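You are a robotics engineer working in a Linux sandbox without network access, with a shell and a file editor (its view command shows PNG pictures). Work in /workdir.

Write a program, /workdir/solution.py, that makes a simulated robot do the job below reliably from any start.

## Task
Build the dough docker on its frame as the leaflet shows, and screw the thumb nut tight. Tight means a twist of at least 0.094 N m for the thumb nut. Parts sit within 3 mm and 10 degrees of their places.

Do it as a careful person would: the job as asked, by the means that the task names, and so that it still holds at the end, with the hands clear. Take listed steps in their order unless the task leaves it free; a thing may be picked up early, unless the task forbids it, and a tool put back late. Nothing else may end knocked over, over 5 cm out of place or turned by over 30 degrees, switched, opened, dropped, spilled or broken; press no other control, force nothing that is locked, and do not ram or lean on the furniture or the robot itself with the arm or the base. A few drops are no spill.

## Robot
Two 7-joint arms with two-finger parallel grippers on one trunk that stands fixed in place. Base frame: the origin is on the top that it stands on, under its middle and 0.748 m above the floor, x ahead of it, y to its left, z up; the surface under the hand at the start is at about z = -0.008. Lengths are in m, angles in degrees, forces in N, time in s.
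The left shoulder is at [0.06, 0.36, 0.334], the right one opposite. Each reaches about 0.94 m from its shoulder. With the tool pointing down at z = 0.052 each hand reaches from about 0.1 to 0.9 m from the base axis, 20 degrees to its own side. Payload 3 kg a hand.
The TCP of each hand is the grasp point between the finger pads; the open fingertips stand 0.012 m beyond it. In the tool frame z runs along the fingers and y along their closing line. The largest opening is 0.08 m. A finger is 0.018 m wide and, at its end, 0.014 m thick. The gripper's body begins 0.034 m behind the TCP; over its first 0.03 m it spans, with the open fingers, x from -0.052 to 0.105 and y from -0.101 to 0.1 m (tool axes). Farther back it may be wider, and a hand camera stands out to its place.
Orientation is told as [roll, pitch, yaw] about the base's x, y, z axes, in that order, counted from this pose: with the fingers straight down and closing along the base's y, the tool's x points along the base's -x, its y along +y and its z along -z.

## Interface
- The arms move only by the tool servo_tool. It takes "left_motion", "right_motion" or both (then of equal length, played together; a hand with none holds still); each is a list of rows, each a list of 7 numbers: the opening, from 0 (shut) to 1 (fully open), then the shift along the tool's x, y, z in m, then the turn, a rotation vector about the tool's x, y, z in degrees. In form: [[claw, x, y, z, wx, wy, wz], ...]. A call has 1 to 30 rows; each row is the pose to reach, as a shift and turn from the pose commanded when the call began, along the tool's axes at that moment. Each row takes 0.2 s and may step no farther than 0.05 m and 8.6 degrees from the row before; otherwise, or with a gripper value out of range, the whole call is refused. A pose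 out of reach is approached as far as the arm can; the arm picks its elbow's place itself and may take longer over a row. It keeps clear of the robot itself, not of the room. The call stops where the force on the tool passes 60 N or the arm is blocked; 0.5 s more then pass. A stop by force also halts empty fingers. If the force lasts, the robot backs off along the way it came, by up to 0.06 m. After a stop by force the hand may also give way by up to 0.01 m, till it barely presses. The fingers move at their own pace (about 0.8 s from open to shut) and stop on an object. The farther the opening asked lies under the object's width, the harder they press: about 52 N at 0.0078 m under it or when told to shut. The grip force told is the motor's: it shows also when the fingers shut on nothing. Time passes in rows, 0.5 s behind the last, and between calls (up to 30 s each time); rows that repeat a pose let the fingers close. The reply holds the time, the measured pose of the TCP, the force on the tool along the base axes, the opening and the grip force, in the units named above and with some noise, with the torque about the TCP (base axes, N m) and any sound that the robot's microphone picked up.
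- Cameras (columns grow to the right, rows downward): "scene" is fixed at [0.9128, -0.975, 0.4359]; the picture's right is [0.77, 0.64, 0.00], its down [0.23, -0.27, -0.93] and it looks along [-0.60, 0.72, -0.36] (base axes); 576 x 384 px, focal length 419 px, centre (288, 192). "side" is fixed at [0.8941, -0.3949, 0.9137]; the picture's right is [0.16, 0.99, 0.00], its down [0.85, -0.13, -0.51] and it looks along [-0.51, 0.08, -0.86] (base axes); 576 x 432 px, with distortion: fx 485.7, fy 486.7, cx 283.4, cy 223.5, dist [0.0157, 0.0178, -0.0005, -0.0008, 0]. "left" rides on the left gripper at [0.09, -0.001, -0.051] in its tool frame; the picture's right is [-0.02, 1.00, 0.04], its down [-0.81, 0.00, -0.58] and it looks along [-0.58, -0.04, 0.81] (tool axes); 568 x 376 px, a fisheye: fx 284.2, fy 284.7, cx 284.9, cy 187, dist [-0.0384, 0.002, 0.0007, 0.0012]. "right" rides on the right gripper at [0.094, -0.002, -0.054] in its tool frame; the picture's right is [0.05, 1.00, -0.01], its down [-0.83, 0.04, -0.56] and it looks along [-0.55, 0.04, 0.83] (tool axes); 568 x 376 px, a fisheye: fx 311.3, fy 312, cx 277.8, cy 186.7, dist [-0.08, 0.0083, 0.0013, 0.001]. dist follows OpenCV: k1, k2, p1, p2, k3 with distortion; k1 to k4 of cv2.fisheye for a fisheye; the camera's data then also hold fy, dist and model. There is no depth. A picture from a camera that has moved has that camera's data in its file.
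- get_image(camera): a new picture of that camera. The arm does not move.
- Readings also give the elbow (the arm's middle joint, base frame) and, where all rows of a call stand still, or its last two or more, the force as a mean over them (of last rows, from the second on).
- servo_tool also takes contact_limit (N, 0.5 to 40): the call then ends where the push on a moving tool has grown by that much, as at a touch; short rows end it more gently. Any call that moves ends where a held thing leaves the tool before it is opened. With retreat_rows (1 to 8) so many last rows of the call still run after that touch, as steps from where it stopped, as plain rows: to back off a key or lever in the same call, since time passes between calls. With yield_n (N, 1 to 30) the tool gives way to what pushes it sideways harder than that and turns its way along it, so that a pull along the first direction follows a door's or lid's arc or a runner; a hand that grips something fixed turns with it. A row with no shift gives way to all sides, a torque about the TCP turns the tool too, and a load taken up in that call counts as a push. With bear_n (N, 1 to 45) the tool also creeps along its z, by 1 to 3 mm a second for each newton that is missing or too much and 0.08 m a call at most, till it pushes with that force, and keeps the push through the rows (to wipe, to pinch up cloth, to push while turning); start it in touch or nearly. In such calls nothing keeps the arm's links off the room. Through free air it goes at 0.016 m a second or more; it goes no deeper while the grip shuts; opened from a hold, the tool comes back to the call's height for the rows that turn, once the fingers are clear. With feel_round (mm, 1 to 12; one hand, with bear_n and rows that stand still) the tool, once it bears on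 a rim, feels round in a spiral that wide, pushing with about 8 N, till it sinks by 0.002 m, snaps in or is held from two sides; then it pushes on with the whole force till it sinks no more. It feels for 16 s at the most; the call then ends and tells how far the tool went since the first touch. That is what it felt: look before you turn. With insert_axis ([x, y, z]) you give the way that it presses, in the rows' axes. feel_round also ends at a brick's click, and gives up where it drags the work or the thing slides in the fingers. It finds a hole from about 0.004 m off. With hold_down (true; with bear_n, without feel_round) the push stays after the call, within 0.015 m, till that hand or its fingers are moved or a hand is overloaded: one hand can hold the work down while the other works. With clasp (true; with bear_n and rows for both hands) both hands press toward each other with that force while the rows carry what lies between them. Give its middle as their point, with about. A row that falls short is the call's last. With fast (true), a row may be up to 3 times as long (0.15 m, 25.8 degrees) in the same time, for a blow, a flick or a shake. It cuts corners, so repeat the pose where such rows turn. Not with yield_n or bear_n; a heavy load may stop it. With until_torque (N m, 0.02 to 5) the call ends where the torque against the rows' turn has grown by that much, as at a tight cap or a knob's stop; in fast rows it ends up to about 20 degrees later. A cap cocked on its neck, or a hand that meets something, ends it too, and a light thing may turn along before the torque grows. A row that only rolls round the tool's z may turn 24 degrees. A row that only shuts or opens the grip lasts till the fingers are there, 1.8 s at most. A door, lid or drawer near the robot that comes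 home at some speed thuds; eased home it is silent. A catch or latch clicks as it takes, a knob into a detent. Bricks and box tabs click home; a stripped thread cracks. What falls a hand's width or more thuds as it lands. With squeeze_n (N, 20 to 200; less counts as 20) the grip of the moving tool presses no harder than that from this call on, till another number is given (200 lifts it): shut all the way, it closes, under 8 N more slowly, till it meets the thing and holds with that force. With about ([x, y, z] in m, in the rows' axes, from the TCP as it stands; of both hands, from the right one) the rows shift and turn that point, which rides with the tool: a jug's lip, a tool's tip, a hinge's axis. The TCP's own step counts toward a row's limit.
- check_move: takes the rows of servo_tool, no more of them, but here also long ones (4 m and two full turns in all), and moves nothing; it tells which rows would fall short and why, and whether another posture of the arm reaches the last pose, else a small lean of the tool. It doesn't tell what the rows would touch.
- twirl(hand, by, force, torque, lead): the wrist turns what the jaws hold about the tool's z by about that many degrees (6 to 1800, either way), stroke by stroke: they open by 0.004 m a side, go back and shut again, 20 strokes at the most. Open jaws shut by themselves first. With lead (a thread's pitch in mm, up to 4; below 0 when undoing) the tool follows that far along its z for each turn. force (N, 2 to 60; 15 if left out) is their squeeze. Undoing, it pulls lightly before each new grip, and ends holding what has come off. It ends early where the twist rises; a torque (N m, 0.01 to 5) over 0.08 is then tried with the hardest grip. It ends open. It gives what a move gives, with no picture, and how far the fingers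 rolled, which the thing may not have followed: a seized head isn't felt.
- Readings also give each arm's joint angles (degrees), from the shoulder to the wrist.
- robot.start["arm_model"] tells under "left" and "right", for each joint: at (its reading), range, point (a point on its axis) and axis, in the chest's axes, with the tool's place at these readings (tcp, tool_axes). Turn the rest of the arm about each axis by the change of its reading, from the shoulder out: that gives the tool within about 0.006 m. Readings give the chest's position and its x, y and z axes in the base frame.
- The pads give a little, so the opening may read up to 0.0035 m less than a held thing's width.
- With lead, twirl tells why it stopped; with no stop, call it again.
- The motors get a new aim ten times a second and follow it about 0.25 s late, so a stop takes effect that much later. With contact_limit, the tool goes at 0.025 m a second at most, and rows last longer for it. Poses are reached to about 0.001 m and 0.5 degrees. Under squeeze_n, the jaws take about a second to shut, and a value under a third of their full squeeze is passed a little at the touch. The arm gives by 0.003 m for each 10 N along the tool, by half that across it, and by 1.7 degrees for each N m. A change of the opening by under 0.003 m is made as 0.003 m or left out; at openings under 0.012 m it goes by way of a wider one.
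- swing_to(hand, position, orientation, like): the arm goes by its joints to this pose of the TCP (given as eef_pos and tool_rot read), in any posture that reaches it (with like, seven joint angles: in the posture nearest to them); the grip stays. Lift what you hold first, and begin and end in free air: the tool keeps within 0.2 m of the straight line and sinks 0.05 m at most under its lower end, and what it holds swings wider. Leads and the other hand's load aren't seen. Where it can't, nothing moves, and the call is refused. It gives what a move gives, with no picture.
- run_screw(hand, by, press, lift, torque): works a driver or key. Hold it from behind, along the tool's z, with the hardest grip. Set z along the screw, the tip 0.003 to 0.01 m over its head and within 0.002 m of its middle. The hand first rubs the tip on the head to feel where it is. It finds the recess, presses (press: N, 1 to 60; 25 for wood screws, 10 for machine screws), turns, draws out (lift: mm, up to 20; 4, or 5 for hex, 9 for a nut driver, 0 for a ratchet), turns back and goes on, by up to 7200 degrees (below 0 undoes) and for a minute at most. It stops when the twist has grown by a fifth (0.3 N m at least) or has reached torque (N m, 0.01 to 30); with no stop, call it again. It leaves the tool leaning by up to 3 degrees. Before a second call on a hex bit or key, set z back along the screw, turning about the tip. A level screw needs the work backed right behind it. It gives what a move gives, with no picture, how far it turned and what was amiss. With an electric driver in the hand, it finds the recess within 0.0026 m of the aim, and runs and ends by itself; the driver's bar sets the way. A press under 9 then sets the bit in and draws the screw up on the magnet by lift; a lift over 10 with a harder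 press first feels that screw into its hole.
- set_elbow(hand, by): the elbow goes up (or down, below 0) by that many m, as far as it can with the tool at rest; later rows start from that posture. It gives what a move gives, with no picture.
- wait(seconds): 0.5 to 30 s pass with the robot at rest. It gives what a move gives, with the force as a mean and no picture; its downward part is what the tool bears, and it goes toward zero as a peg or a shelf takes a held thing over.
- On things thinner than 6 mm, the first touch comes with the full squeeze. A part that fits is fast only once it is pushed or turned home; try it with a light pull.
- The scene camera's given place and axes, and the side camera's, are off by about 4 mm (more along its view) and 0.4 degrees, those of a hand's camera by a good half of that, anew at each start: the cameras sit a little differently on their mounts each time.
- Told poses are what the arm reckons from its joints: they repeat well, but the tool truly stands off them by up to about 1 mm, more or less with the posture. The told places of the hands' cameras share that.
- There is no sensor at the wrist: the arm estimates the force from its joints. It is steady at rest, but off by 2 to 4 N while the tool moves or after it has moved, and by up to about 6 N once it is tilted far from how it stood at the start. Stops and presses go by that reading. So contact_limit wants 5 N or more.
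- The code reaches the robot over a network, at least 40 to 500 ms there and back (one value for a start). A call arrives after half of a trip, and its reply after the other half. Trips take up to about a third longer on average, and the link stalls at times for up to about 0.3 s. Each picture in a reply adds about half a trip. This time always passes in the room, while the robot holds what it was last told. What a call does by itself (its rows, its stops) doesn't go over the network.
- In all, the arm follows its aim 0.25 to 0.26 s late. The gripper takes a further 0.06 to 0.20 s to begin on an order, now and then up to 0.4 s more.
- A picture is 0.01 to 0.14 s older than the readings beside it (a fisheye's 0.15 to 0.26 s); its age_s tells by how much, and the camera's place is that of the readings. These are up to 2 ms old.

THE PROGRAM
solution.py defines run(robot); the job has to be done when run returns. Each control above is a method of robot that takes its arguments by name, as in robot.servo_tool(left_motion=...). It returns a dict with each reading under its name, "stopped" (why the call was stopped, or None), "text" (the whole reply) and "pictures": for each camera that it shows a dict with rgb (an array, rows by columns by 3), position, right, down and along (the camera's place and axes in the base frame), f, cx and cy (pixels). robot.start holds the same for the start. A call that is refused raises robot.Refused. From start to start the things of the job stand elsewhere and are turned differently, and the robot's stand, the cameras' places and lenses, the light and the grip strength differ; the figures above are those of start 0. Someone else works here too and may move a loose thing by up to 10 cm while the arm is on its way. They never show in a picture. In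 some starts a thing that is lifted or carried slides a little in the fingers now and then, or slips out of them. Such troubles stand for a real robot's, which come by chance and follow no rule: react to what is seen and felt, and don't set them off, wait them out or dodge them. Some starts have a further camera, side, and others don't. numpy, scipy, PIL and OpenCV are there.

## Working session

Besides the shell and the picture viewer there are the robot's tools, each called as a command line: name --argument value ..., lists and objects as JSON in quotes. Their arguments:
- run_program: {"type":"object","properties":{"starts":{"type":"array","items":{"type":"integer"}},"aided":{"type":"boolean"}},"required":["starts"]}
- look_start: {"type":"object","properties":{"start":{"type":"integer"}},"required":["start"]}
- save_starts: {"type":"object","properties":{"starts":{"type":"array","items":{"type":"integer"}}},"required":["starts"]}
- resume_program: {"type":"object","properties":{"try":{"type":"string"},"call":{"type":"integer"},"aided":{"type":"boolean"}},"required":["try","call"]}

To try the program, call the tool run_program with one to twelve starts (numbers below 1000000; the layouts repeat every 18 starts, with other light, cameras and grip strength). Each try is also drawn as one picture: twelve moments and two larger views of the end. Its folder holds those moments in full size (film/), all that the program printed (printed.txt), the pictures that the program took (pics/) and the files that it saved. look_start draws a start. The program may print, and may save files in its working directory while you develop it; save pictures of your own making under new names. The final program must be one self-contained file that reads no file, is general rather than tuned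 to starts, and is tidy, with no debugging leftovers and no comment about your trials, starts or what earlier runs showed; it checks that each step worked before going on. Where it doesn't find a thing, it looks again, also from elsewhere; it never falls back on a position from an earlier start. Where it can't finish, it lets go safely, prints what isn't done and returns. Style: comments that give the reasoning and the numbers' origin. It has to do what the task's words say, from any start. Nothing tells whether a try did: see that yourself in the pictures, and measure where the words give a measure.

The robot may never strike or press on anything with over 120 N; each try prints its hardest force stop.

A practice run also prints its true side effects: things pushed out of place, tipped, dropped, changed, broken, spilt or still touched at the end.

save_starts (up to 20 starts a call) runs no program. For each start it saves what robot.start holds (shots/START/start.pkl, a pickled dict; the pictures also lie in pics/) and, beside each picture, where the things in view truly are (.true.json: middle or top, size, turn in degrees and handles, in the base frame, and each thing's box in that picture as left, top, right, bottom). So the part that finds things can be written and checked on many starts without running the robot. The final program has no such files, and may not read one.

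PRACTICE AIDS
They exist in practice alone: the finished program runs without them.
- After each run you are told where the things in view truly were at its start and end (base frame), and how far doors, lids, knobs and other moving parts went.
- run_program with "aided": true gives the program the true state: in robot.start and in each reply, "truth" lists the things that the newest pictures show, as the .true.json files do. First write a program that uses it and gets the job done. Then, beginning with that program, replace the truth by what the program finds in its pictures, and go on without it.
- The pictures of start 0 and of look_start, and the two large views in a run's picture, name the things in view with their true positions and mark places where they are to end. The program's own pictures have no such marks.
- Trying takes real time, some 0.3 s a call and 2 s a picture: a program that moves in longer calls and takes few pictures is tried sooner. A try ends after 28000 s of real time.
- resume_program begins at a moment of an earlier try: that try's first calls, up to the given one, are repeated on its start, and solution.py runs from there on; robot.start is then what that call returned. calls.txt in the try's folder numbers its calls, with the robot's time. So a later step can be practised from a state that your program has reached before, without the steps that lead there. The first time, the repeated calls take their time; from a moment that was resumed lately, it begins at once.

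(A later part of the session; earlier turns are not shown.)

run_program --starts '[155,151]' --aided true

```text
start 155: the program ran to its end; ended at 164 s after 92 calls; force stops 0; side effects: pricker disc was dropped, not set down; picture: runs/029_start155/film.png
truly, at the start (base frame, m): end bush middle [0.454, -0.474, 0.001], turned 73.0 degrees; spiked disc middle [0.571, -0.134, 0.003], turned 130.0 degrees; spacer middle [0.541, -0.059, 0.002], turned 146.0 degrees; spiked disc middle [0.349, -0.081, 0.003], turned -23.0 degrees; spacer middle [0.73, -0.339, 0.002], turned 137.0 degrees; spiked disc middle [0.645, -0.393, 0.003], turned 41.0 degrees; spacer middle [0.356, -0.203, 0.002], turned 96.0 degrees; spiked disc middle [0.631, -0.271, 0.003], turned 164.0 degrees; spacer middle [0.832, -0.297, 0.002], turned 164.0 degrees; spiked disc middle [0.52, -0.415, 0.003], turned 113.0 degrees; spacer middle [0.698, -0.183, 0.002], turned 90.0 degrees; spiked disc middle [0.237, -0.142, 0.003], turned -95.0 degrees; end bush middle [0.21, 0.029, 0.001], turned -22.0 degrees; thumb nut middle [0.458, -0.095, 0.008], turned 24.0 degrees; leaflet middle [0.688, 0.048, 0.127], turned -41.0 degrees; docker frame middle [0.5, -0.248, 0.093], turned -39.0 degrees
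truly, at the end (base frame, m): end bush middle [0.454, -0.474, 0.001], turned 73.0 degrees; spiked disc middle [0.571, -0.134, 0.003], turned 130.0 degrees; spacer middle [0.541, -0.059, 0.002], turned 146.0 degrees; spiked disc middle [0.349, -0.081, 0.003], turned -23.0 degrees; spacer middle [0.73, -0.339, 0.002], turned 137.0 degrees; spiked disc middle [0.7, -0.379, 0.003], turned 33.0 degrees; spacer middle [0.356, -0.203, 0.002], turned 96.0 degrees; spiked disc middle [0.631, -0.271, 0.003], turned 164.0 degrees; spacer middle [0.832, -0.297, 0.002], turned 164.0 degrees; spiked disc middle [0.52, -0.415, 0.003], turned 113.0 degrees; spacer middle [0.698, -0.183, 0.002], turned 90.0 degrees; spiked disc middle [0.237, -0.142, 0.003], turned -95.0 degrees; end bush middle [0.21, 0.029, 0.001], turned -22.0 degrees; thumb nut middle [0.458, -0.095, 0.008], turned 24.0 degrees
disc 43 15 the right hand did not get thr
disc 43 7.5 no hand can get at the spacer
disc 36 15 no hand can get at the spacer
disc 36 7.5 no hand can get at the spacer
disc 29 15 no hand can get at the spacer
disc 29 7.5 no hand can get at the spacer
disc 22 15 no hand can get at the spacer
disc 22 7.5 no hand can get at the spacer
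disc -25 15 no hand can get at the spacer
disc -25 7.5 no hand can get at the spacer
disc 43 -7.5 no hand can get at the spacer
disc -19 15 no hand can get at the spacer
disc -13 15 no hand can get at the spacer
disc 43 15 no hand can get at the spacer
Done: all parts are on the axle, and the thumb nut is tight.

start 151: the program ran to its end; ended at 532 s after 340 calls; force stops 0; side effects: none; picture: runs/029_start151/film.png
truly, at the start (base frame, m): end bush middle [0.431, -0.022, -0.005], turned -165.0 degrees; spiked disc middle [0.239, 0.538, -0.004], turned -101.0 degrees; spacer middle [0.28, -0.037, -0.004], turned -90.0 degrees; spiked disc middle [0.261, 0.649, -0.004], turned 152.0 degrees; spacer middle [0.373, -0.056, -0.004], turned -168.0 degrees; spiked disc middle [0.271, 0.444, -0.004], turned 152.0 degrees; spacer middle [0.376, 0.059, -0.004], turned 31.0 degrees; spiked disc middle [0.505, 0.434, -0.004], turned -81.0 degrees; spacer middle [0.487, 0.176, -0.004], turned 30.0 degrees; spiked disc middle [0.526, 0.285, -0.004], turned -161.0 degrees; spacer middle [0.291, 0.07, -0.004], turned 159.0 degrees; spiked disc middle [0.462, 0.588, -0.004], turned -171.0 degrees; end bush middle [0.332, 0.371, -0.005], turned 37.0 degrees; thumb nut middle [0.252, 0.289, 0.001], turned 9.0 degrees; docker frame middle [0.392, 0.247, 0.08], turned -96.0 degrees; leaflet middle [0.715, 0.373, 0.131], turned -97.0 degrees
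truly, at the end (base frame, m): end bush middle [0.431, -0.022, -0.005], turned -165.0 degrees; spiked disc middle [0.239, 0.538, -0.004], turned -101.0 degrees; spacer middle [0.28, -0.037, -0.004], turned -90.0 degrees; spiked disc middle [0.261, 0.649, -0.004], turned 152.0 degrees; spacer middle [0.373, -0.056, -0.004], turned -168.0 degrees; spiked disc middle [0.271, 0.444, -0.004], turned 152.0 degrees; spacer middle [0.376, 0.059, -0.004], turned 31.0 degrees; spiked disc middle [0.505, 0.434, -0.004], turned -81.0 degrees; spacer middle [0.487, 0.176, -0.004], turned 30.0 degrees; spiked disc middle [0.526, 0.285, -0.004], turned -161.0 degrees; spacer middle [0.291, 0.07, -0.004], turned 159.0 degrees; spiked disc middle [0.525, 0.649, -0.004], turned 99.0 degrees; end bush middle [0.332, 0.371, -0.005], turned 37.0 degrees; thumb nut middle [0.252, 0.289, 0.001], turned 9.0 degrees
disc 43 15 w 47 47 0 [1. 0. 1.]
disc 43 7.5 w 48 48 0 [ 1. -0.  1.]
disc 36 15 w 47 47 0 [0. 1. 1.]
disc 36 7.5 w 48 48 0 [ 1. -0.  1.]
disc 29 15 w 47 47 0 [0. 0. 1.]
disc 29 7.5 w 48 48 0 [ 1. -0.  1.]
disc 22 15 w 47 47 0 [ 1. -0.  1.]
disc 22 7.5 w 48 48 0 [ 1. -0.  1.]
disc -25 15 w 47 47 0 [1. 1. 1.]
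disc -25 7.5 w 47 47 0 [ 3. -1.  0.]
disc 43 -7.5 w 48 48 0 [0. 1. 1.]
disc -19 15 w 47 47 0 [1. 0. 0.]
disc -13 15 w 47 47 0 [ 1. -0.  1.]
disc 43 15 w 47 47 0 [1. 0. 1.]
Done: all parts are on the axle, and the thumb nut is tight.
```

```bash
cd /workdir/dev; ls; wc -l src/*.py; cat lg.sh sum.sh; ls /workdir
```

```text
a0.txt
a1.txt
base.py
build.py
cam.py
close.py
dbg.py
e1.py
e2.py
e3.py
e4.py
ed.py
f1.py
f2.py
f3.py
f4.py
fk.py
lg.sh
lint.py
mont.py
padfit.py
rec.py
rect.py
show.py
sol.py
src
src_bak1
src_bak2
src_bak3
state.py
stats.py
sum.sh
t_b.py
t_body.py
t_body2.py
t_body3.py
t_d.py
t_el.py
t_el2.py
t_f.py
t_find.py
t_fr.py
t_hard.py
t_lag.py
t_lf.py
t_map.py
t_mem.py
t_mount.py
t_near.py
t_nogrip.py
t_nut.py
t_nut2.py
t_pads.py
t_parts.py
t_plan.py
t_plan2.py
t_plan3.py
t_plan4.py
t_plan5.py
t_route.py
t_sd.py
t_sight.py
t_st.py
t_start.py
t_sweep.py
t_tight.py
t_tip.py
t_tip2.py
t_tz.py
t_wall0.py
truth.py
truthroom.py
v1.py
v2.py
v3.py
v4.py
x_body.py
x_elbow.py
x_nut.py
x_nutback.py
x_phase.py
x_range.py
x_short.py
x_survey.py
   91 src/10_geometry.py
  143 src/20_views.py
  251 src/40_find.py
   97 src/45_outlines.py
   49 src/47_eye.py
   63 src/50_measure.py
  185 src/60_arm.py
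  270 src/70_room.py
  529 src/80_job.py
 1678 total
#!/bin/bash
# lg.sh run_start from to [width]
awk -F'[][ ]' -v a=$2 -v b=$3 '$2>=a && $2<=b' /workdir/runs/$1/log.txt | grep -v "swing$" | sed "s/ hand would fall short: row[0-9, ]*(row//; s/no clear posture reaches the last pose from here/NOPOST/; s/another posture of the arm reaches the last pose/OTHERPOST/; s/the arm would meet//; s/; it does with.*//; s/ (1 is at the shoulder)//; s/ degrees//; s/stops so far: [0-9]*, the hardest at [0-9]* N//; s/ F \[.*\] w / w /; s/true-fit/tf/" | cut -c1-${4:-130} | awk '{k=$0; sub(/^\[[0-9 ]*\]/,"",k); gsub(/[0-9.]+/,"",k); if ($3=="check" && k==last) {n++} else {if(n) print "   (+" n ")"; n=0; print}; last=k}'
#!/bin/bash
for d in /workdir/runs/$1_start*; do echo -n "${d##*start}: "; grep PRINT $d/log.txt | cut -d' ' -f4- | sed 's/Trying again: //; s/the //g; s/spiked //; s/end bush/bush/; s/thumb //; s/ in fingers//; s/Still to be.*//; s/Done:.*/DONE/' | sort | uniq -c | awk '{$1=$1; printf "%s ", $0}'; grep -c ELBOW $d/log.txt; done
dev
pics
runs
shots
solution.py
start0
view
```

```bash
cd /workdir/dev; cat src/80_job.py
```

```text
# ---------------------------------------------------------------------------
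# The job
# ---------------------------------------------------------------------------

SQUEEZE = 30        # N: holds any of these light parts, and is kind to the spikes
TOUCH = 6           # N: just over what the force reading wanders by while the arm moves
LEAD = 1.25         # mm: the pitch of an 8 mm thread
TWIST = 0.3         # N m: the 0.094 asked for, and 0.2 for what the arm's estimate may be off by
# A bore's chamfer takes the axle from 2 mm off. After misses, the aim is varied by this much in turn.
AIMS = 0.0015 * np.array([(0, 0, 0), (0, 0, 0), (1, 0, 0), (-1, 0, 0), (0, 1, 0), (0, -1, 0)])


@dataclass
class Hold:
    """A part in a hand."""
    arm: Arm
    kind: Kind
    foot: np.ndarray    # the middle of its foot, in the tool frame
    pitch: float        # the hand's lean at which the part is level
    source: tuple       # the part as it lay, and the grip that took it
    askew: bool = False         # whether it may have shifted in the fingers since
    seen: np.ndarray = None     # where the camera saw its middle when it was picked up


class Builder:
    def __init__(self, robot):
        self.robot = robot
        self.arms = [Arm(robot, side) for side in ("left", "right")]
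        self.room = Room([arm.shoulder for arm in self.arms])
        self.overview = []      # the survey's pictures
        self.held = None
        self.active = None      # the arm that moved last
        self.knocks = self.misses = 0

    # Getting about

    def go(self, arm, *poses, **options):
        """A move through free air. If the arm meets something, it backs off the way it came."""
        trail = steps_between([arm.pose, arm.pose, *poses], 0.02, 8.0)
        if arm.move(*poses, **options):
            return
        if self.held and not self.still_held():
            raise Retry(f"the {self.held.kind.name} slipped out of the fingers")
        if arm.stopped:
            self.knocks += "contact_limit" not in options
            arm.move(trail[max(np.linalg.norm(trail[:, :3] - arm.tcp, axis=1).argmin() - 2, 0)])
        if self.knocks > 2:
            raise GiveUp("the arms keep meeting something that the cameras do not show")
        raise Retry(f"the {arm.side} hand did not get through")

    def follow(self, arm, way):
        """Go along a route, in stretches short enough to keep the elbow in its place."""
        if len(way) > 1:
            # Each corner is named twice, since the arm lags its aim and would cut it.
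            steps = steps_between([arm.pose, *np.repeat(way[:-1], 2, axis=0)], 0.044, 7.9)
            for stretch in np.array_split(steps, -(-len(steps) // (7 if arm.by_wall else 13))):
                self.go(arm, *stretch)
                if abs(arm.pose[4]) < 1 and arm.pose[2] > self.room.table_z + CARRY - 0.01:
                    arm.straighten()
        self.go(arm, way[-1])

    def park(self, arm):
        """Draw an arm up and in, and turn it as far from the other as the wall allows."""
        wall, facing = self.room.wall
        for turn in range(60, -91, -15):
            place = at_height(arm.shoulder + 0.3 * heading(np.sign(arm.shoulder[1]) * turn), 0.62)
            if (place - wall) @ heading(facing) < 0.25:
                continue
            for way in islice(routes(self.room, arm, pose_at(place, arm.easy_yaw(place))), 3):
                if arm.can_follow(way):
                    self.follow(arm, way)
                    arm.parked = True
                    return
        raise Retry(f"the {arm.side} arm could not make room")

    def travel(self, arm, goal, then=(), without=None):
        """Take a hand to a pose, if there is a way there and on through the poses in `then`."""
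        for way in islice(routes(self.room, arm, goal, without), 3):
            for other in self.arms:
                if other is not arm and not other.parked:
                    self.park(other)
            if arm.can_follow([*way, *then]):
                arm.parked, self.active = False, arm
                self.follow(arm, way)
                return True
        return False

    def axle_yaw(self, arm):
        """The yaw at which an arm works at the axle, or None if that is out of its reach.
        A disc held between two spikes then has one spike along the handle, as in the leaflet."""
        frame = self.room.frame
        if not 0.27 < level_distance(frame.foot, arm.shoulder) < 0.74:
            return None
        middle = arm.easy_yaw(frame.foot)
        return middle + wrap(frame.yaw + 15 - middle, 30)

    # Looking

    def look_round(self, arm, reach):
        """Pictures to all sides. Nothing is known of the room yet, so the hand only turns on
        the spot. If it begins far out it may be near a wall, but the way in along its own arm
        is free; the nearer in it comes the higher it goes, so that the arm is not folded up."""
        shots = [arm.picture()]
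        place = arm.within(arm.tcp, 0.0, reach)
        place[2] = 0.79 - level_distance(place, arm.shoulder)
        arm.move(pose_at(place, arm.pose[3]))
        for turn in np.sign(arm.unwound) * np.array([-120, -40, 40, 120]):
            if not arm.move(pose_at(place, arm.easy_yaw(place) + turn)) and arm.stopped:
                break
            arm.straighten()
            shots.append(arm.picture())
        arm.offset = camera_offset(shots[::-1])
        arm.parked = False
        return [hand_view(*shot, FULL_OPENING, arm.offset) for shot in shots]

    def survey(self, reach):
        """Find the frame, the leaflet, the wall and the parts."""
        room = self.room
        views = [View(self.robot.get_image(camera=name)["pictures"][name])
                 for name in ("scene", "side") if name in self.robot.start["pictures"]]
        for arm in self.arms:
            views += self.look_round(arm, reach)
        self.overview += views
        room.frame = find_frame(self.overview, room.table_z)
        room.leaflet = find_leaflet(self.overview, room.table_z)
        room.wall = find_wall(self.overview, room.table_z, room.leaflet)
        self.arms.sort(key=lambda arm: level_distance(arm.shoulder, room.frame.foot))
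        for arm in self.arms:
            arm.by_wall = (arm.shoulder - room.wall[0]) @ heading(room.wall[1]) < 0.5
        self.study_frame()
        room.note_parts(self.overview)
        self.feel_table()

    def study_frame(self):
        """Pass over the frame with the nearer hand and measure it."""
        room, frame = self.room, self.room.frame
        arm = self.arms[0]
        views = []
        middle = arm.easy_yaw(frame.foot + 0.1 * heading(frame.yaw))
        for along in (0.21, 0.09, -0.02):
            place = frame.foot + along * heading(frame.yaw) + CARRY * UP
            if self.travel(arm, pose_at(place, middle + wrap(frame.yaw + 90 - middle, 180))):
                views.append(arm.look())
        self.overview += views
        fit = measure_frame(views, frame) if len(views) > 1 else None
        if fit is None or fit.share < 0.25:
            raise Retry("the frame's outline was not seen")
        room.frame = Frame(fit.place, bearing(fit.axes[:, 0]), fit.scale, fit.place + fit.scale * AXLE_TOP * UP)
        room.table_z = fit.place[2]

    def feel_table(self):
        """Touch the table till two spots agree on its height, so that later the fingertips can stop
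        just short of it. An arm feels gently only half stretched and with its hand upright."""
        arm, heights = self.arms[0], []
        spots = self.free_spots(arm)
        for spot in spots[np.argsort(np.abs(level_distance(spots, arm.shoulder) - 0.53) // 0.1, kind="stable")]:
            for grip in islice(self.plain_grips(arm, Part(SPACER, spot), 0), 1):
                arm.opening = grip.opening
                if not self.travel(arm, hover_over(grip.pose), [grip.pose]):
                    continue
                if arm.move(raised(grip.pose, 0.006), step=0.005, contact_limit=TOUCH + 2):
                    if not arm.move(raised(grip.pose, -0.008), step=0.0007, contact_limit=TOUCH):
                        heights.append(arm.tcp[2] - FINGERTIP)
                self.go(arm, hover_over(grip.pose))
            if len(heights) > 1 and np.ptp(heights[-2:]) < 0.0008:
                return self.room.set_table(np.mean(heights[-2:]))
        raise Retry("the table was not felt where it was seen")

    def lookouts(self):
        """Spots to look at, from the last hand outward, with the hand's turn for each.
        Every round looks from another side, since the stand may hide a part."""
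        room, frame = self.room, self.room.frame
        here = at_height(self.active.tcp, room.table_z)
        spots = placed(lattice(0.09 + span(0.5, 0.25), span(0.5, 0.25), [0]), frame.foot, frame.yaw)
        spots = spots[wood_share(self.overview, room.table_z, spots, 0.1) > 0.2]
        for turn in (0, 110, -110):
            for spot in [here, *spots[np.argsort(level_distance(spots, here))]]:
                yield spot, turn

    def look_at(self, spot, turn):
        """Look for parts about this spot. The camera's view is wide, so the arm need not strain."""
        for arm in self.arms:
            yaw = arm.easy_yaw(spot) + turn
            place = arm.within(spot + (CARRY + 0.03) * UP - 0.08 * heading(yaw), 0.36, 0.72)
            if level_distance(spot, arm.shoulder) < 0.9 and self.travel(arm, pose_at(place, yaw)):
                self.room.note_parts([arm.look()])
                return

    # Picking up and setting down

    def reach(self, part):
        """Bring a hand over a part, and give the grip that it is to take."""
        def handicap(arm, pitch):
            """It costs to set the part down again, to use the far arm and to change arms."""
            detour = 7 * (pitch != 0 or self.axle_yaw(arm) is None) + 12 * (arm is not self.arms[0])
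            return (5 if part.laid else 1) * detour + 4 * (arm is not self.active)

        choices = [(cost + handicap(arm, pitch), grip) for arm in self.arms for pitch in LEANS
                   for cost, grip in grip_choices(self.room, arm, part, pitch)]
        for grip in islice(best_grips(self.room, part, choices), 40):
            grip.arm.opening = grip.opening
            if self.travel(grip.arm, hover_over(grip.pose), [grip.pose], part):
                return grip
            part.tried.append(grip)
        raise Retry(f"no hand can get at the {part.kind.name}")

    def lower_hand(self, arm, grip):
        """Lower the hand along its fingers to a grip, feeling its way. Gives how far short it ends."""
        if arm.move(shifted(grip, [0, 0, -0.012]), step=0.005, contact_limit=TOUCH + 2):
            arm.resync()
            arm.move(grip, step=0.002, contact_limit=TOUCH + 2)
        return np.linalg.norm(arm.tcp - grip[:3])

    def settle_over(self, part):
        """Reach for a part till it is seen to lie where the grip has it: it may be moved while
        the hand is on its way. Gives the grip."""
        room, kind = self.room, part.kind
        for _ in range(5):
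            grip = self.reach(part)
            place, spikes = part.place, part.spikes
            view = grip.arm.look()
            room.note_parts([view])
            if part not in room.loose:
                raise Retry(f"the {kind.name} is no longer where it was")
            fit = measure_part(view, part, room.frame.scale)
            if fit.share < 0.35:
                break
            part.place, part.sure = fit.place, True
            part.spikes = bearing(fit.axes[:, 0]) if kind is DISC else None
            turned = kind is DISC and (spikes is None or abs(wrap(part.spikes - spikes, 30)) > 3)
            if level_distance(part.place, place) < 0.0015 and not turned:
                grip.pose[:3] += part.place - place
                return grip
        part.tried.append(grip)
        raise Retry(f"the {kind.name} was not seen clearly")

    def pick(self, part):
        kind = part.kind
        part.failures += 1
        grip = self.settle_over(part)
        part.tried.append(grip)
        arm, pose = grip.arm, grip.pose
        if self.lower_hand(arm, pose) > 0.002:
            arm.move(hover_over(pose), step=0.02)
            raise Retry(f"the fingers did not get down beside the {kind.name}")
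        arm.set_fingers(0.0, squeeze_n=SQUEEZE)
        foot = (part.place - arm.tcp) @ arm.tool * [1, 0, 1]      # the pads have centred it
        self.held = Hold(arm, kind, foot, pose[4], (part, grip))
        if not self.still_held() or pose[4] == 0 and not self.sits_right(arm.look()):
            self.let_go()
            arm.move(hover_over(pose), step=0.02)
            raise Retry(f"the fingers did not close on the {kind.name} as they should")
        self.room.loose.remove(part)
        self.go(arm, hover_over(pose), step=0.02)

    def still_held(self):
        """Whether the fingers stand at the part's width. The pads give by up to 3.5 mm,
        and a leaning pad may sink in between a disc's spikes."""
        kind, arm, scale = self.held.kind, self.held.arm, self.room.frame.scale
        least = 2 * kind.face if self.held.pitch else kind.gripped
        return ("left the tool" not in (arm.stopped or "")
                and scale * least - 0.004 < arm.width < 2 * scale * kind.radius + 0.002)

    def sits_right(self, view):
        """Whether the part in the upright hand shows where it should. From this flat angle the
        camera tells a place only to 3 mm, but a change since the first look to a millimetre."""
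        held = self.held
        fit = measure_held(view, held.kind, held.foot, self.room.frame.scale)
        middle = (fit.place + held.kind.height / 2 * fit.axes[:, 2] - view.tcp) @ view.tool
        if held.seen is None:
            held.seen = middle
        return (fit.share > 0.25 and slope(fit.axes) < 8
                and abs(middle[0] - held.foot[0]) < 0.003 and abs(middle[0] - held.seen[0]) < 0.0012)

    def let_go(self):
        self.held.arm.set_fingers(opening_for(self.held.kind))
        self.held = None

    def free_spots(self, arm):
        """Places on the open table in easy reach of this arm and of the one at the axle, nearest first."""
        room, frame = self.room, self.room.frame
        spots = placed(lattice(0.09 + span(0.45, 0.03), span(0.36, 0.03), [0]), frame.foot, frame.yaw)
        for user, farthest in ((self.arms[0], 0.7), (arm, 0.76)):
            reach = level_distance(spots, user.shoulder)
            spots = spots[(reach > 0.35) & (reach < farthest)]
        centres, radii = room.obstacles()
        spots = spots[(cdist(spots[:, :2], centres[:, :2]) > radii + 0.045).all(1)]
        spots = spots[wood_share(self.overview, room.table_z, spots, 0.055) > 0.75]
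        return spots[np.argsort(level_distance(spots, arm.tcp))]

    def plain_grips(self, arm, part, pitch):
        """Grips on a part's middle that have room to spare."""
        choices = [(cost, grip) for cost, grip in grip_choices(self.room, arm, part, pitch)
                   if level_distance(grip.pose, part.place) < 0.001]
        return best_grips(self.room, part, choices, ROOMY)

    def resting_places(self):
        """The held part as it might lie, each time with the grip for setting it down there: best
        where an upright hand can take it to the axle, at worst where it came from."""
        held = self.held
        for wanted in (3, 0):       # upright grips to choose from, since a disc's spikes rule out some
            for spot in self.free_spots(held.arm)[:60]:
                part = Part(held.kind, spot, laid=True)
                if len(list(islice(self.plain_grips(self.arms[0], part, 0), wanted))) == wanted:
                    for grip in islice(self.plain_grips(held.arm, part, held.pitch), 2):
                        yield part, grip
        yield held.source

    def set_down(self):
        """Put the held part on the table. Gives it as a loose part."""
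        room, held, arm = self.room, self.held, self.held.arm
        early = 0.006       # a part that has slid touches sooner
        for part, grip in self.resting_places():
            if not self.travel(arm, hover_over(grip.pose), [grip.pose]):
                continue
            if self.lower_hand(arm, raised(grip.pose, 0.001)) < early:
                part.place = at_height(arm.tcp + arm.tool @ held.foot, room.table_z)
                self.let_go()
                room.loose.append(part)
            self.go(arm, hover_over(grip.pose))
            if self.held is None:
                return part
            early = min(early + 0.012, 0.03)    # either something lies there, or the part hangs lower still
        raise Retry("there is no room to set a part down")

    # Building

    def look_at_tip(self, arm):
        """Two pictures of the axle's tip. From 45 mm up and 35 mm to either side, the camera
        sees it past a held part."""
        over = pose_at(self.room.frame.tip + 0.045 * UP, self.axle_yaw(arm))
        first, second = sorted((shifted(over, [0, side * 0.035, 0]) for side in (-1, 1)),
                               key=lambda pose: level_distance(pose, arm.pose))
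        if not self.travel(arm, first, [second]):
            raise Retry(f"the {arm.side} hand has no way to the axle")
        views = [arm.look()]
        self.go(arm, second)
        return views + [arm.look()]

    def line_up(self):
        """Bring the held part just over the axle. Gives the pose at which its foot meets the tip."""
        room, frame, held, arm = self.room, self.room.frame, self.held, self.held.arm
        views = self.look_at_tip(arm)
        # One camera cannot tell a part that slid down from one that slid sideways.
        held.askew = not self.sits_right(views[1])
        if held.askew:
            raise Retry(f"the {held.kind.name} has slid in the fingers")
        tip = measure_tip(views, frame, frame.tip[2] - room.stack_top())
        if tip.share < 0.3:
            raise Retry("the axle's tip was not seen")
        frame.tip = tip.place
        meeting = shifted(pose_at(frame.tip, arm.pose[3]), arm.trim + AIMS[self.misses] - held.foot)
        self.approach(arm, raised(meeting, 0.006))
        return meeting

    def approach(self, arm, pose):
        """Across and then down to a pose. Each move takes out the errors of the one before."""
        self.go(arm, pose_at(at_height(pose, arm.pose[2]), pose[3]), step=0.02)
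        arm.resync()
        self.go(arm, pose, step=0.005, contact_limit=TOUCH + 2)
        arm.resync()

    def missed(self, arm, meeting):
        """Back off from the axle after a part has landed on its tip. That may have nudged either."""
        self.misses = (self.misses + 1) % len(AIMS)
        self.held.askew = self.misses % 2 == 1
        self.go(arm, pose_at(at_height(arm.pose, meeting[2] + 0.03), arm.pose[3]), step=0.005)
        raise Retry(f"the {self.held.kind.name} did not go onto the axle")

    def thread(self):
        """Put the held part on the axle, as far down as the palm allows, and let it slide home."""
        room, kind, arm = self.room, self.held.kind, self.held.arm
        meeting = self.line_up()
        entered = raised(meeting, -0.006)
        if not arm.move(raised(meeting, 0.005), entered, step=0.0012, contact_limit=TOUCH):
            # If the tip is in the bore's chamfer already, a firmer push centres the two.
            if arm.tcp[2] > meeting[2] - 0.001 or not arm.move(entered, step=0.001, contact_limit=2 * TOUCH):
                self.missed(arm, meeting)
        arm.trim, self.misses = arm.trim + AIMS[self.misses], 0
        depth = min(0.038, room.frame.tip[2] - room.stack_top() - 0.001)
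        arm.move(raised(meeting, -depth), step=0.004, contact_limit=TOUCH)
        self.let_go()
        self.go(arm, raised(meeting, 0.03), step=0.02)
        if not self.note_stacked(arm, kind):
            raise Retry(f"the {kind.name} was not seen on the stack")

    def note_stacked(self, arm, kind):
        """Whether a part of this kind now lies on top of the stack; if so, count it."""
        room = self.room
        if measure_stacked([arm.look()], kind, room.frame, room.stack_top()).share < 0.4:
            if measure_stacked(self.look_at_tip(arm), kind, room.frame, room.stack_top()).share < 0.35:
                return False
        room.stacked.append(kind)
        return True

    def start_nut(self):
        """Set the held nut on the thread and give it its first turns."""
        arm = self.held.arm
        meeting = self.line_up()
        arm.move(raised(meeting, 0.005), raised(meeting, -0.008), step=0.001, contact_limit=TOUCH)
        # Turned under a light push, it finds the middle: its mouth then lies 2 to 4 mm over the tip.
        arm.move(pose_at(arm.pose, arm.pose[3] - 40), bear_n=TOUCH + 2)
        arm.resync()
        if not (self.still_held() and 0.0015 < meeting[2] - arm.tcp[2] < 0.007):
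            # Should the thread have caught after all, the nut would lift the frame out of its stand.
            arm.move(pose_at(arm.pose, arm.pose[3] + 150))
            self.missed(arm, meeting)
        self.held, self.room.nut_on = None, True
        self.turn_nut(arm)

    def turn_nut(self, arm):
        """Turn the nut on by a few turns and lift the hand off it. True if it took the full twist."""
        reply = arm.note(self.robot.twirl(hand=arm.side, by=1800, force=20, torque=TWIST, lead=LEAD))
        arm.resync()
        arm.opening = opening_for(NUT)
        over = at_height(arm.tcp, self.room.frame.tip[2] + 0.045)
        self.go(arm, pose_at(over, arm.pose[3]), step=0.02)
        self.go(arm, pose_at(over, self.axle_yaw(arm)))
        return "torque asked for" in (reply["stopped"] or "")

    def tighten(self):
        """Turn the nut till it has taken the full twist twice running and is seen at the thread's end."""
        arm, frame = self.active, self.room.frame
        twists = 0
        for _ in range(8):
            views = self.look_at_tip(arm)
            nut = measure_nut(views, frame)
            if nut.share < 0.3:
                self.room.nut_on = measure_tip(views, frame, THREAD_LENGTH).share < 0.3
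                raise Retry("the thumb nut was not seen on the axle")
            frame.tip = at_height(nut.place, frame.tip[2])
            if twists > 1 and frame.tip[2] - nut.place[2] > 0.7 * THREAD_LENGTH:
                self.room.stacked.append(NUT)
                return
            grip = grip_pose(nut.place, arm.pose[3], 0.0)
            self.approach(arm, grip)
            if level_distance(nut.place, frame.foot) > 0.003:
                # Turning has walked the frame along the slot in its stand: draw it back by the nut.
                arm.set_fingers(0.0, squeeze_n=SQUEEZE)
                grip[:2] = frame.foot[:2]
            arm.move(grip, step=0.001, contact_limit=TOUCH)
            twists = twists + 1 if self.turn_nut(arm) else 0
        raise GiveUp("the thumb nut did not come tight")

    def choose(self, kind, lookouts):
        """The part to pick up next. Those beside the axle go first: the stack would shut them in."""
        room = self.room
        while not any(part.kind is kind and part.failures < (8 if part.sure else 3) for part in room.loose):
            if (lookout := next(lookouts, None)) is None:
                break
            self.look_at(*lookout)
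        parts = [part for part in room.loose if part.kind is kind and part.failures < 8
                 or part.failures < 3 and level_distance(part.place, room.frame.foot) < 0.07]
        if not parts:
            raise GiveUp(f"no {kind.name} was found that a hand can pick up")
        return min(parts, key=lambda part: (part.failures, level_distance(part.place, room.frame.foot)))

    def note_lost(self):
        """The held part has slipped out. Over the axle it may have dropped into its place;
        else it is looked for on the table when it is needed."""
        arm, kind = self.held.arm, self.held.kind
        self.let_go()
        if level_distance(arm.tcp, self.room.frame.tip) > 0.03:
            return
        if kind is NUT:
            self.room.nut_on = True
        else:
            self.note_stacked(arm, kind)

    def add(self, kind):
        """One step of the leaflet."""
        room = self.room
        count = len(room.stacked)
        ready = None        # a part that was just set down to be taken anew
        lookouts = self.lookouts()
        for _ in range(40):
            try:
                if room.nut_on:
                    self.tighten()
                elif self.held is None:
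                    self.pick(ready if ready in room.loose and ready.kind is kind else self.choose(kind, lookouts))
                    lookouts = self.lookouts()
                elif not self.still_held():
                    self.note_lost()
                elif (self.held.kind is not kind or self.held.pitch or self.held.askew
                      or self.axle_yaw(self.held.arm) is None):
                    ready = self.set_down()
                elif kind is NUT:
                    self.start_nut()
                else:
                    self.thread()
            except (Retry, self.robot.Refused) as why:
                print(f"Trying again: {why}.")
                ready = None
            if len(room.stacked) > count:
                return
        raise GiveUp(f"the next {kind.name} could not be fitted")

    def build(self):
        for reach in (0.38, 0.33, 0.28):
            try:
                self.survey(reach)
                break
            except (Retry, self.robot.Refused) as why:
                print(f"Looking again: {why}.")
        else:
            raise GiveUp("the kit was not found")
        for kind in STACK + [NUT]:
            self.add(kind)

    def stand_back(self):
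        """Put down whatever is still in a hand, and take the hand clear of the work."""
        with suppress(Retry, GiveUp, self.robot.Refused):
            if self.held and self.still_held():
                self.set_down()
        with suppress(Retry, GiveUp, self.robot.Refused):
            if self.active:
                self.park(self.active)


def run(robot):
    builder = Builder(robot)
    try:
        builder.build()
        print("Done: all parts are on the axle, and the thumb nut is tight.")
    except GiveUp as why:
        missing = (STACK + [NUT])[len(builder.room.stacked):]
        print(f"Not done: {why}. Still to be fitted: {', '.join(kind.name for kind in missing)}.")
    builder.stand_back()
```

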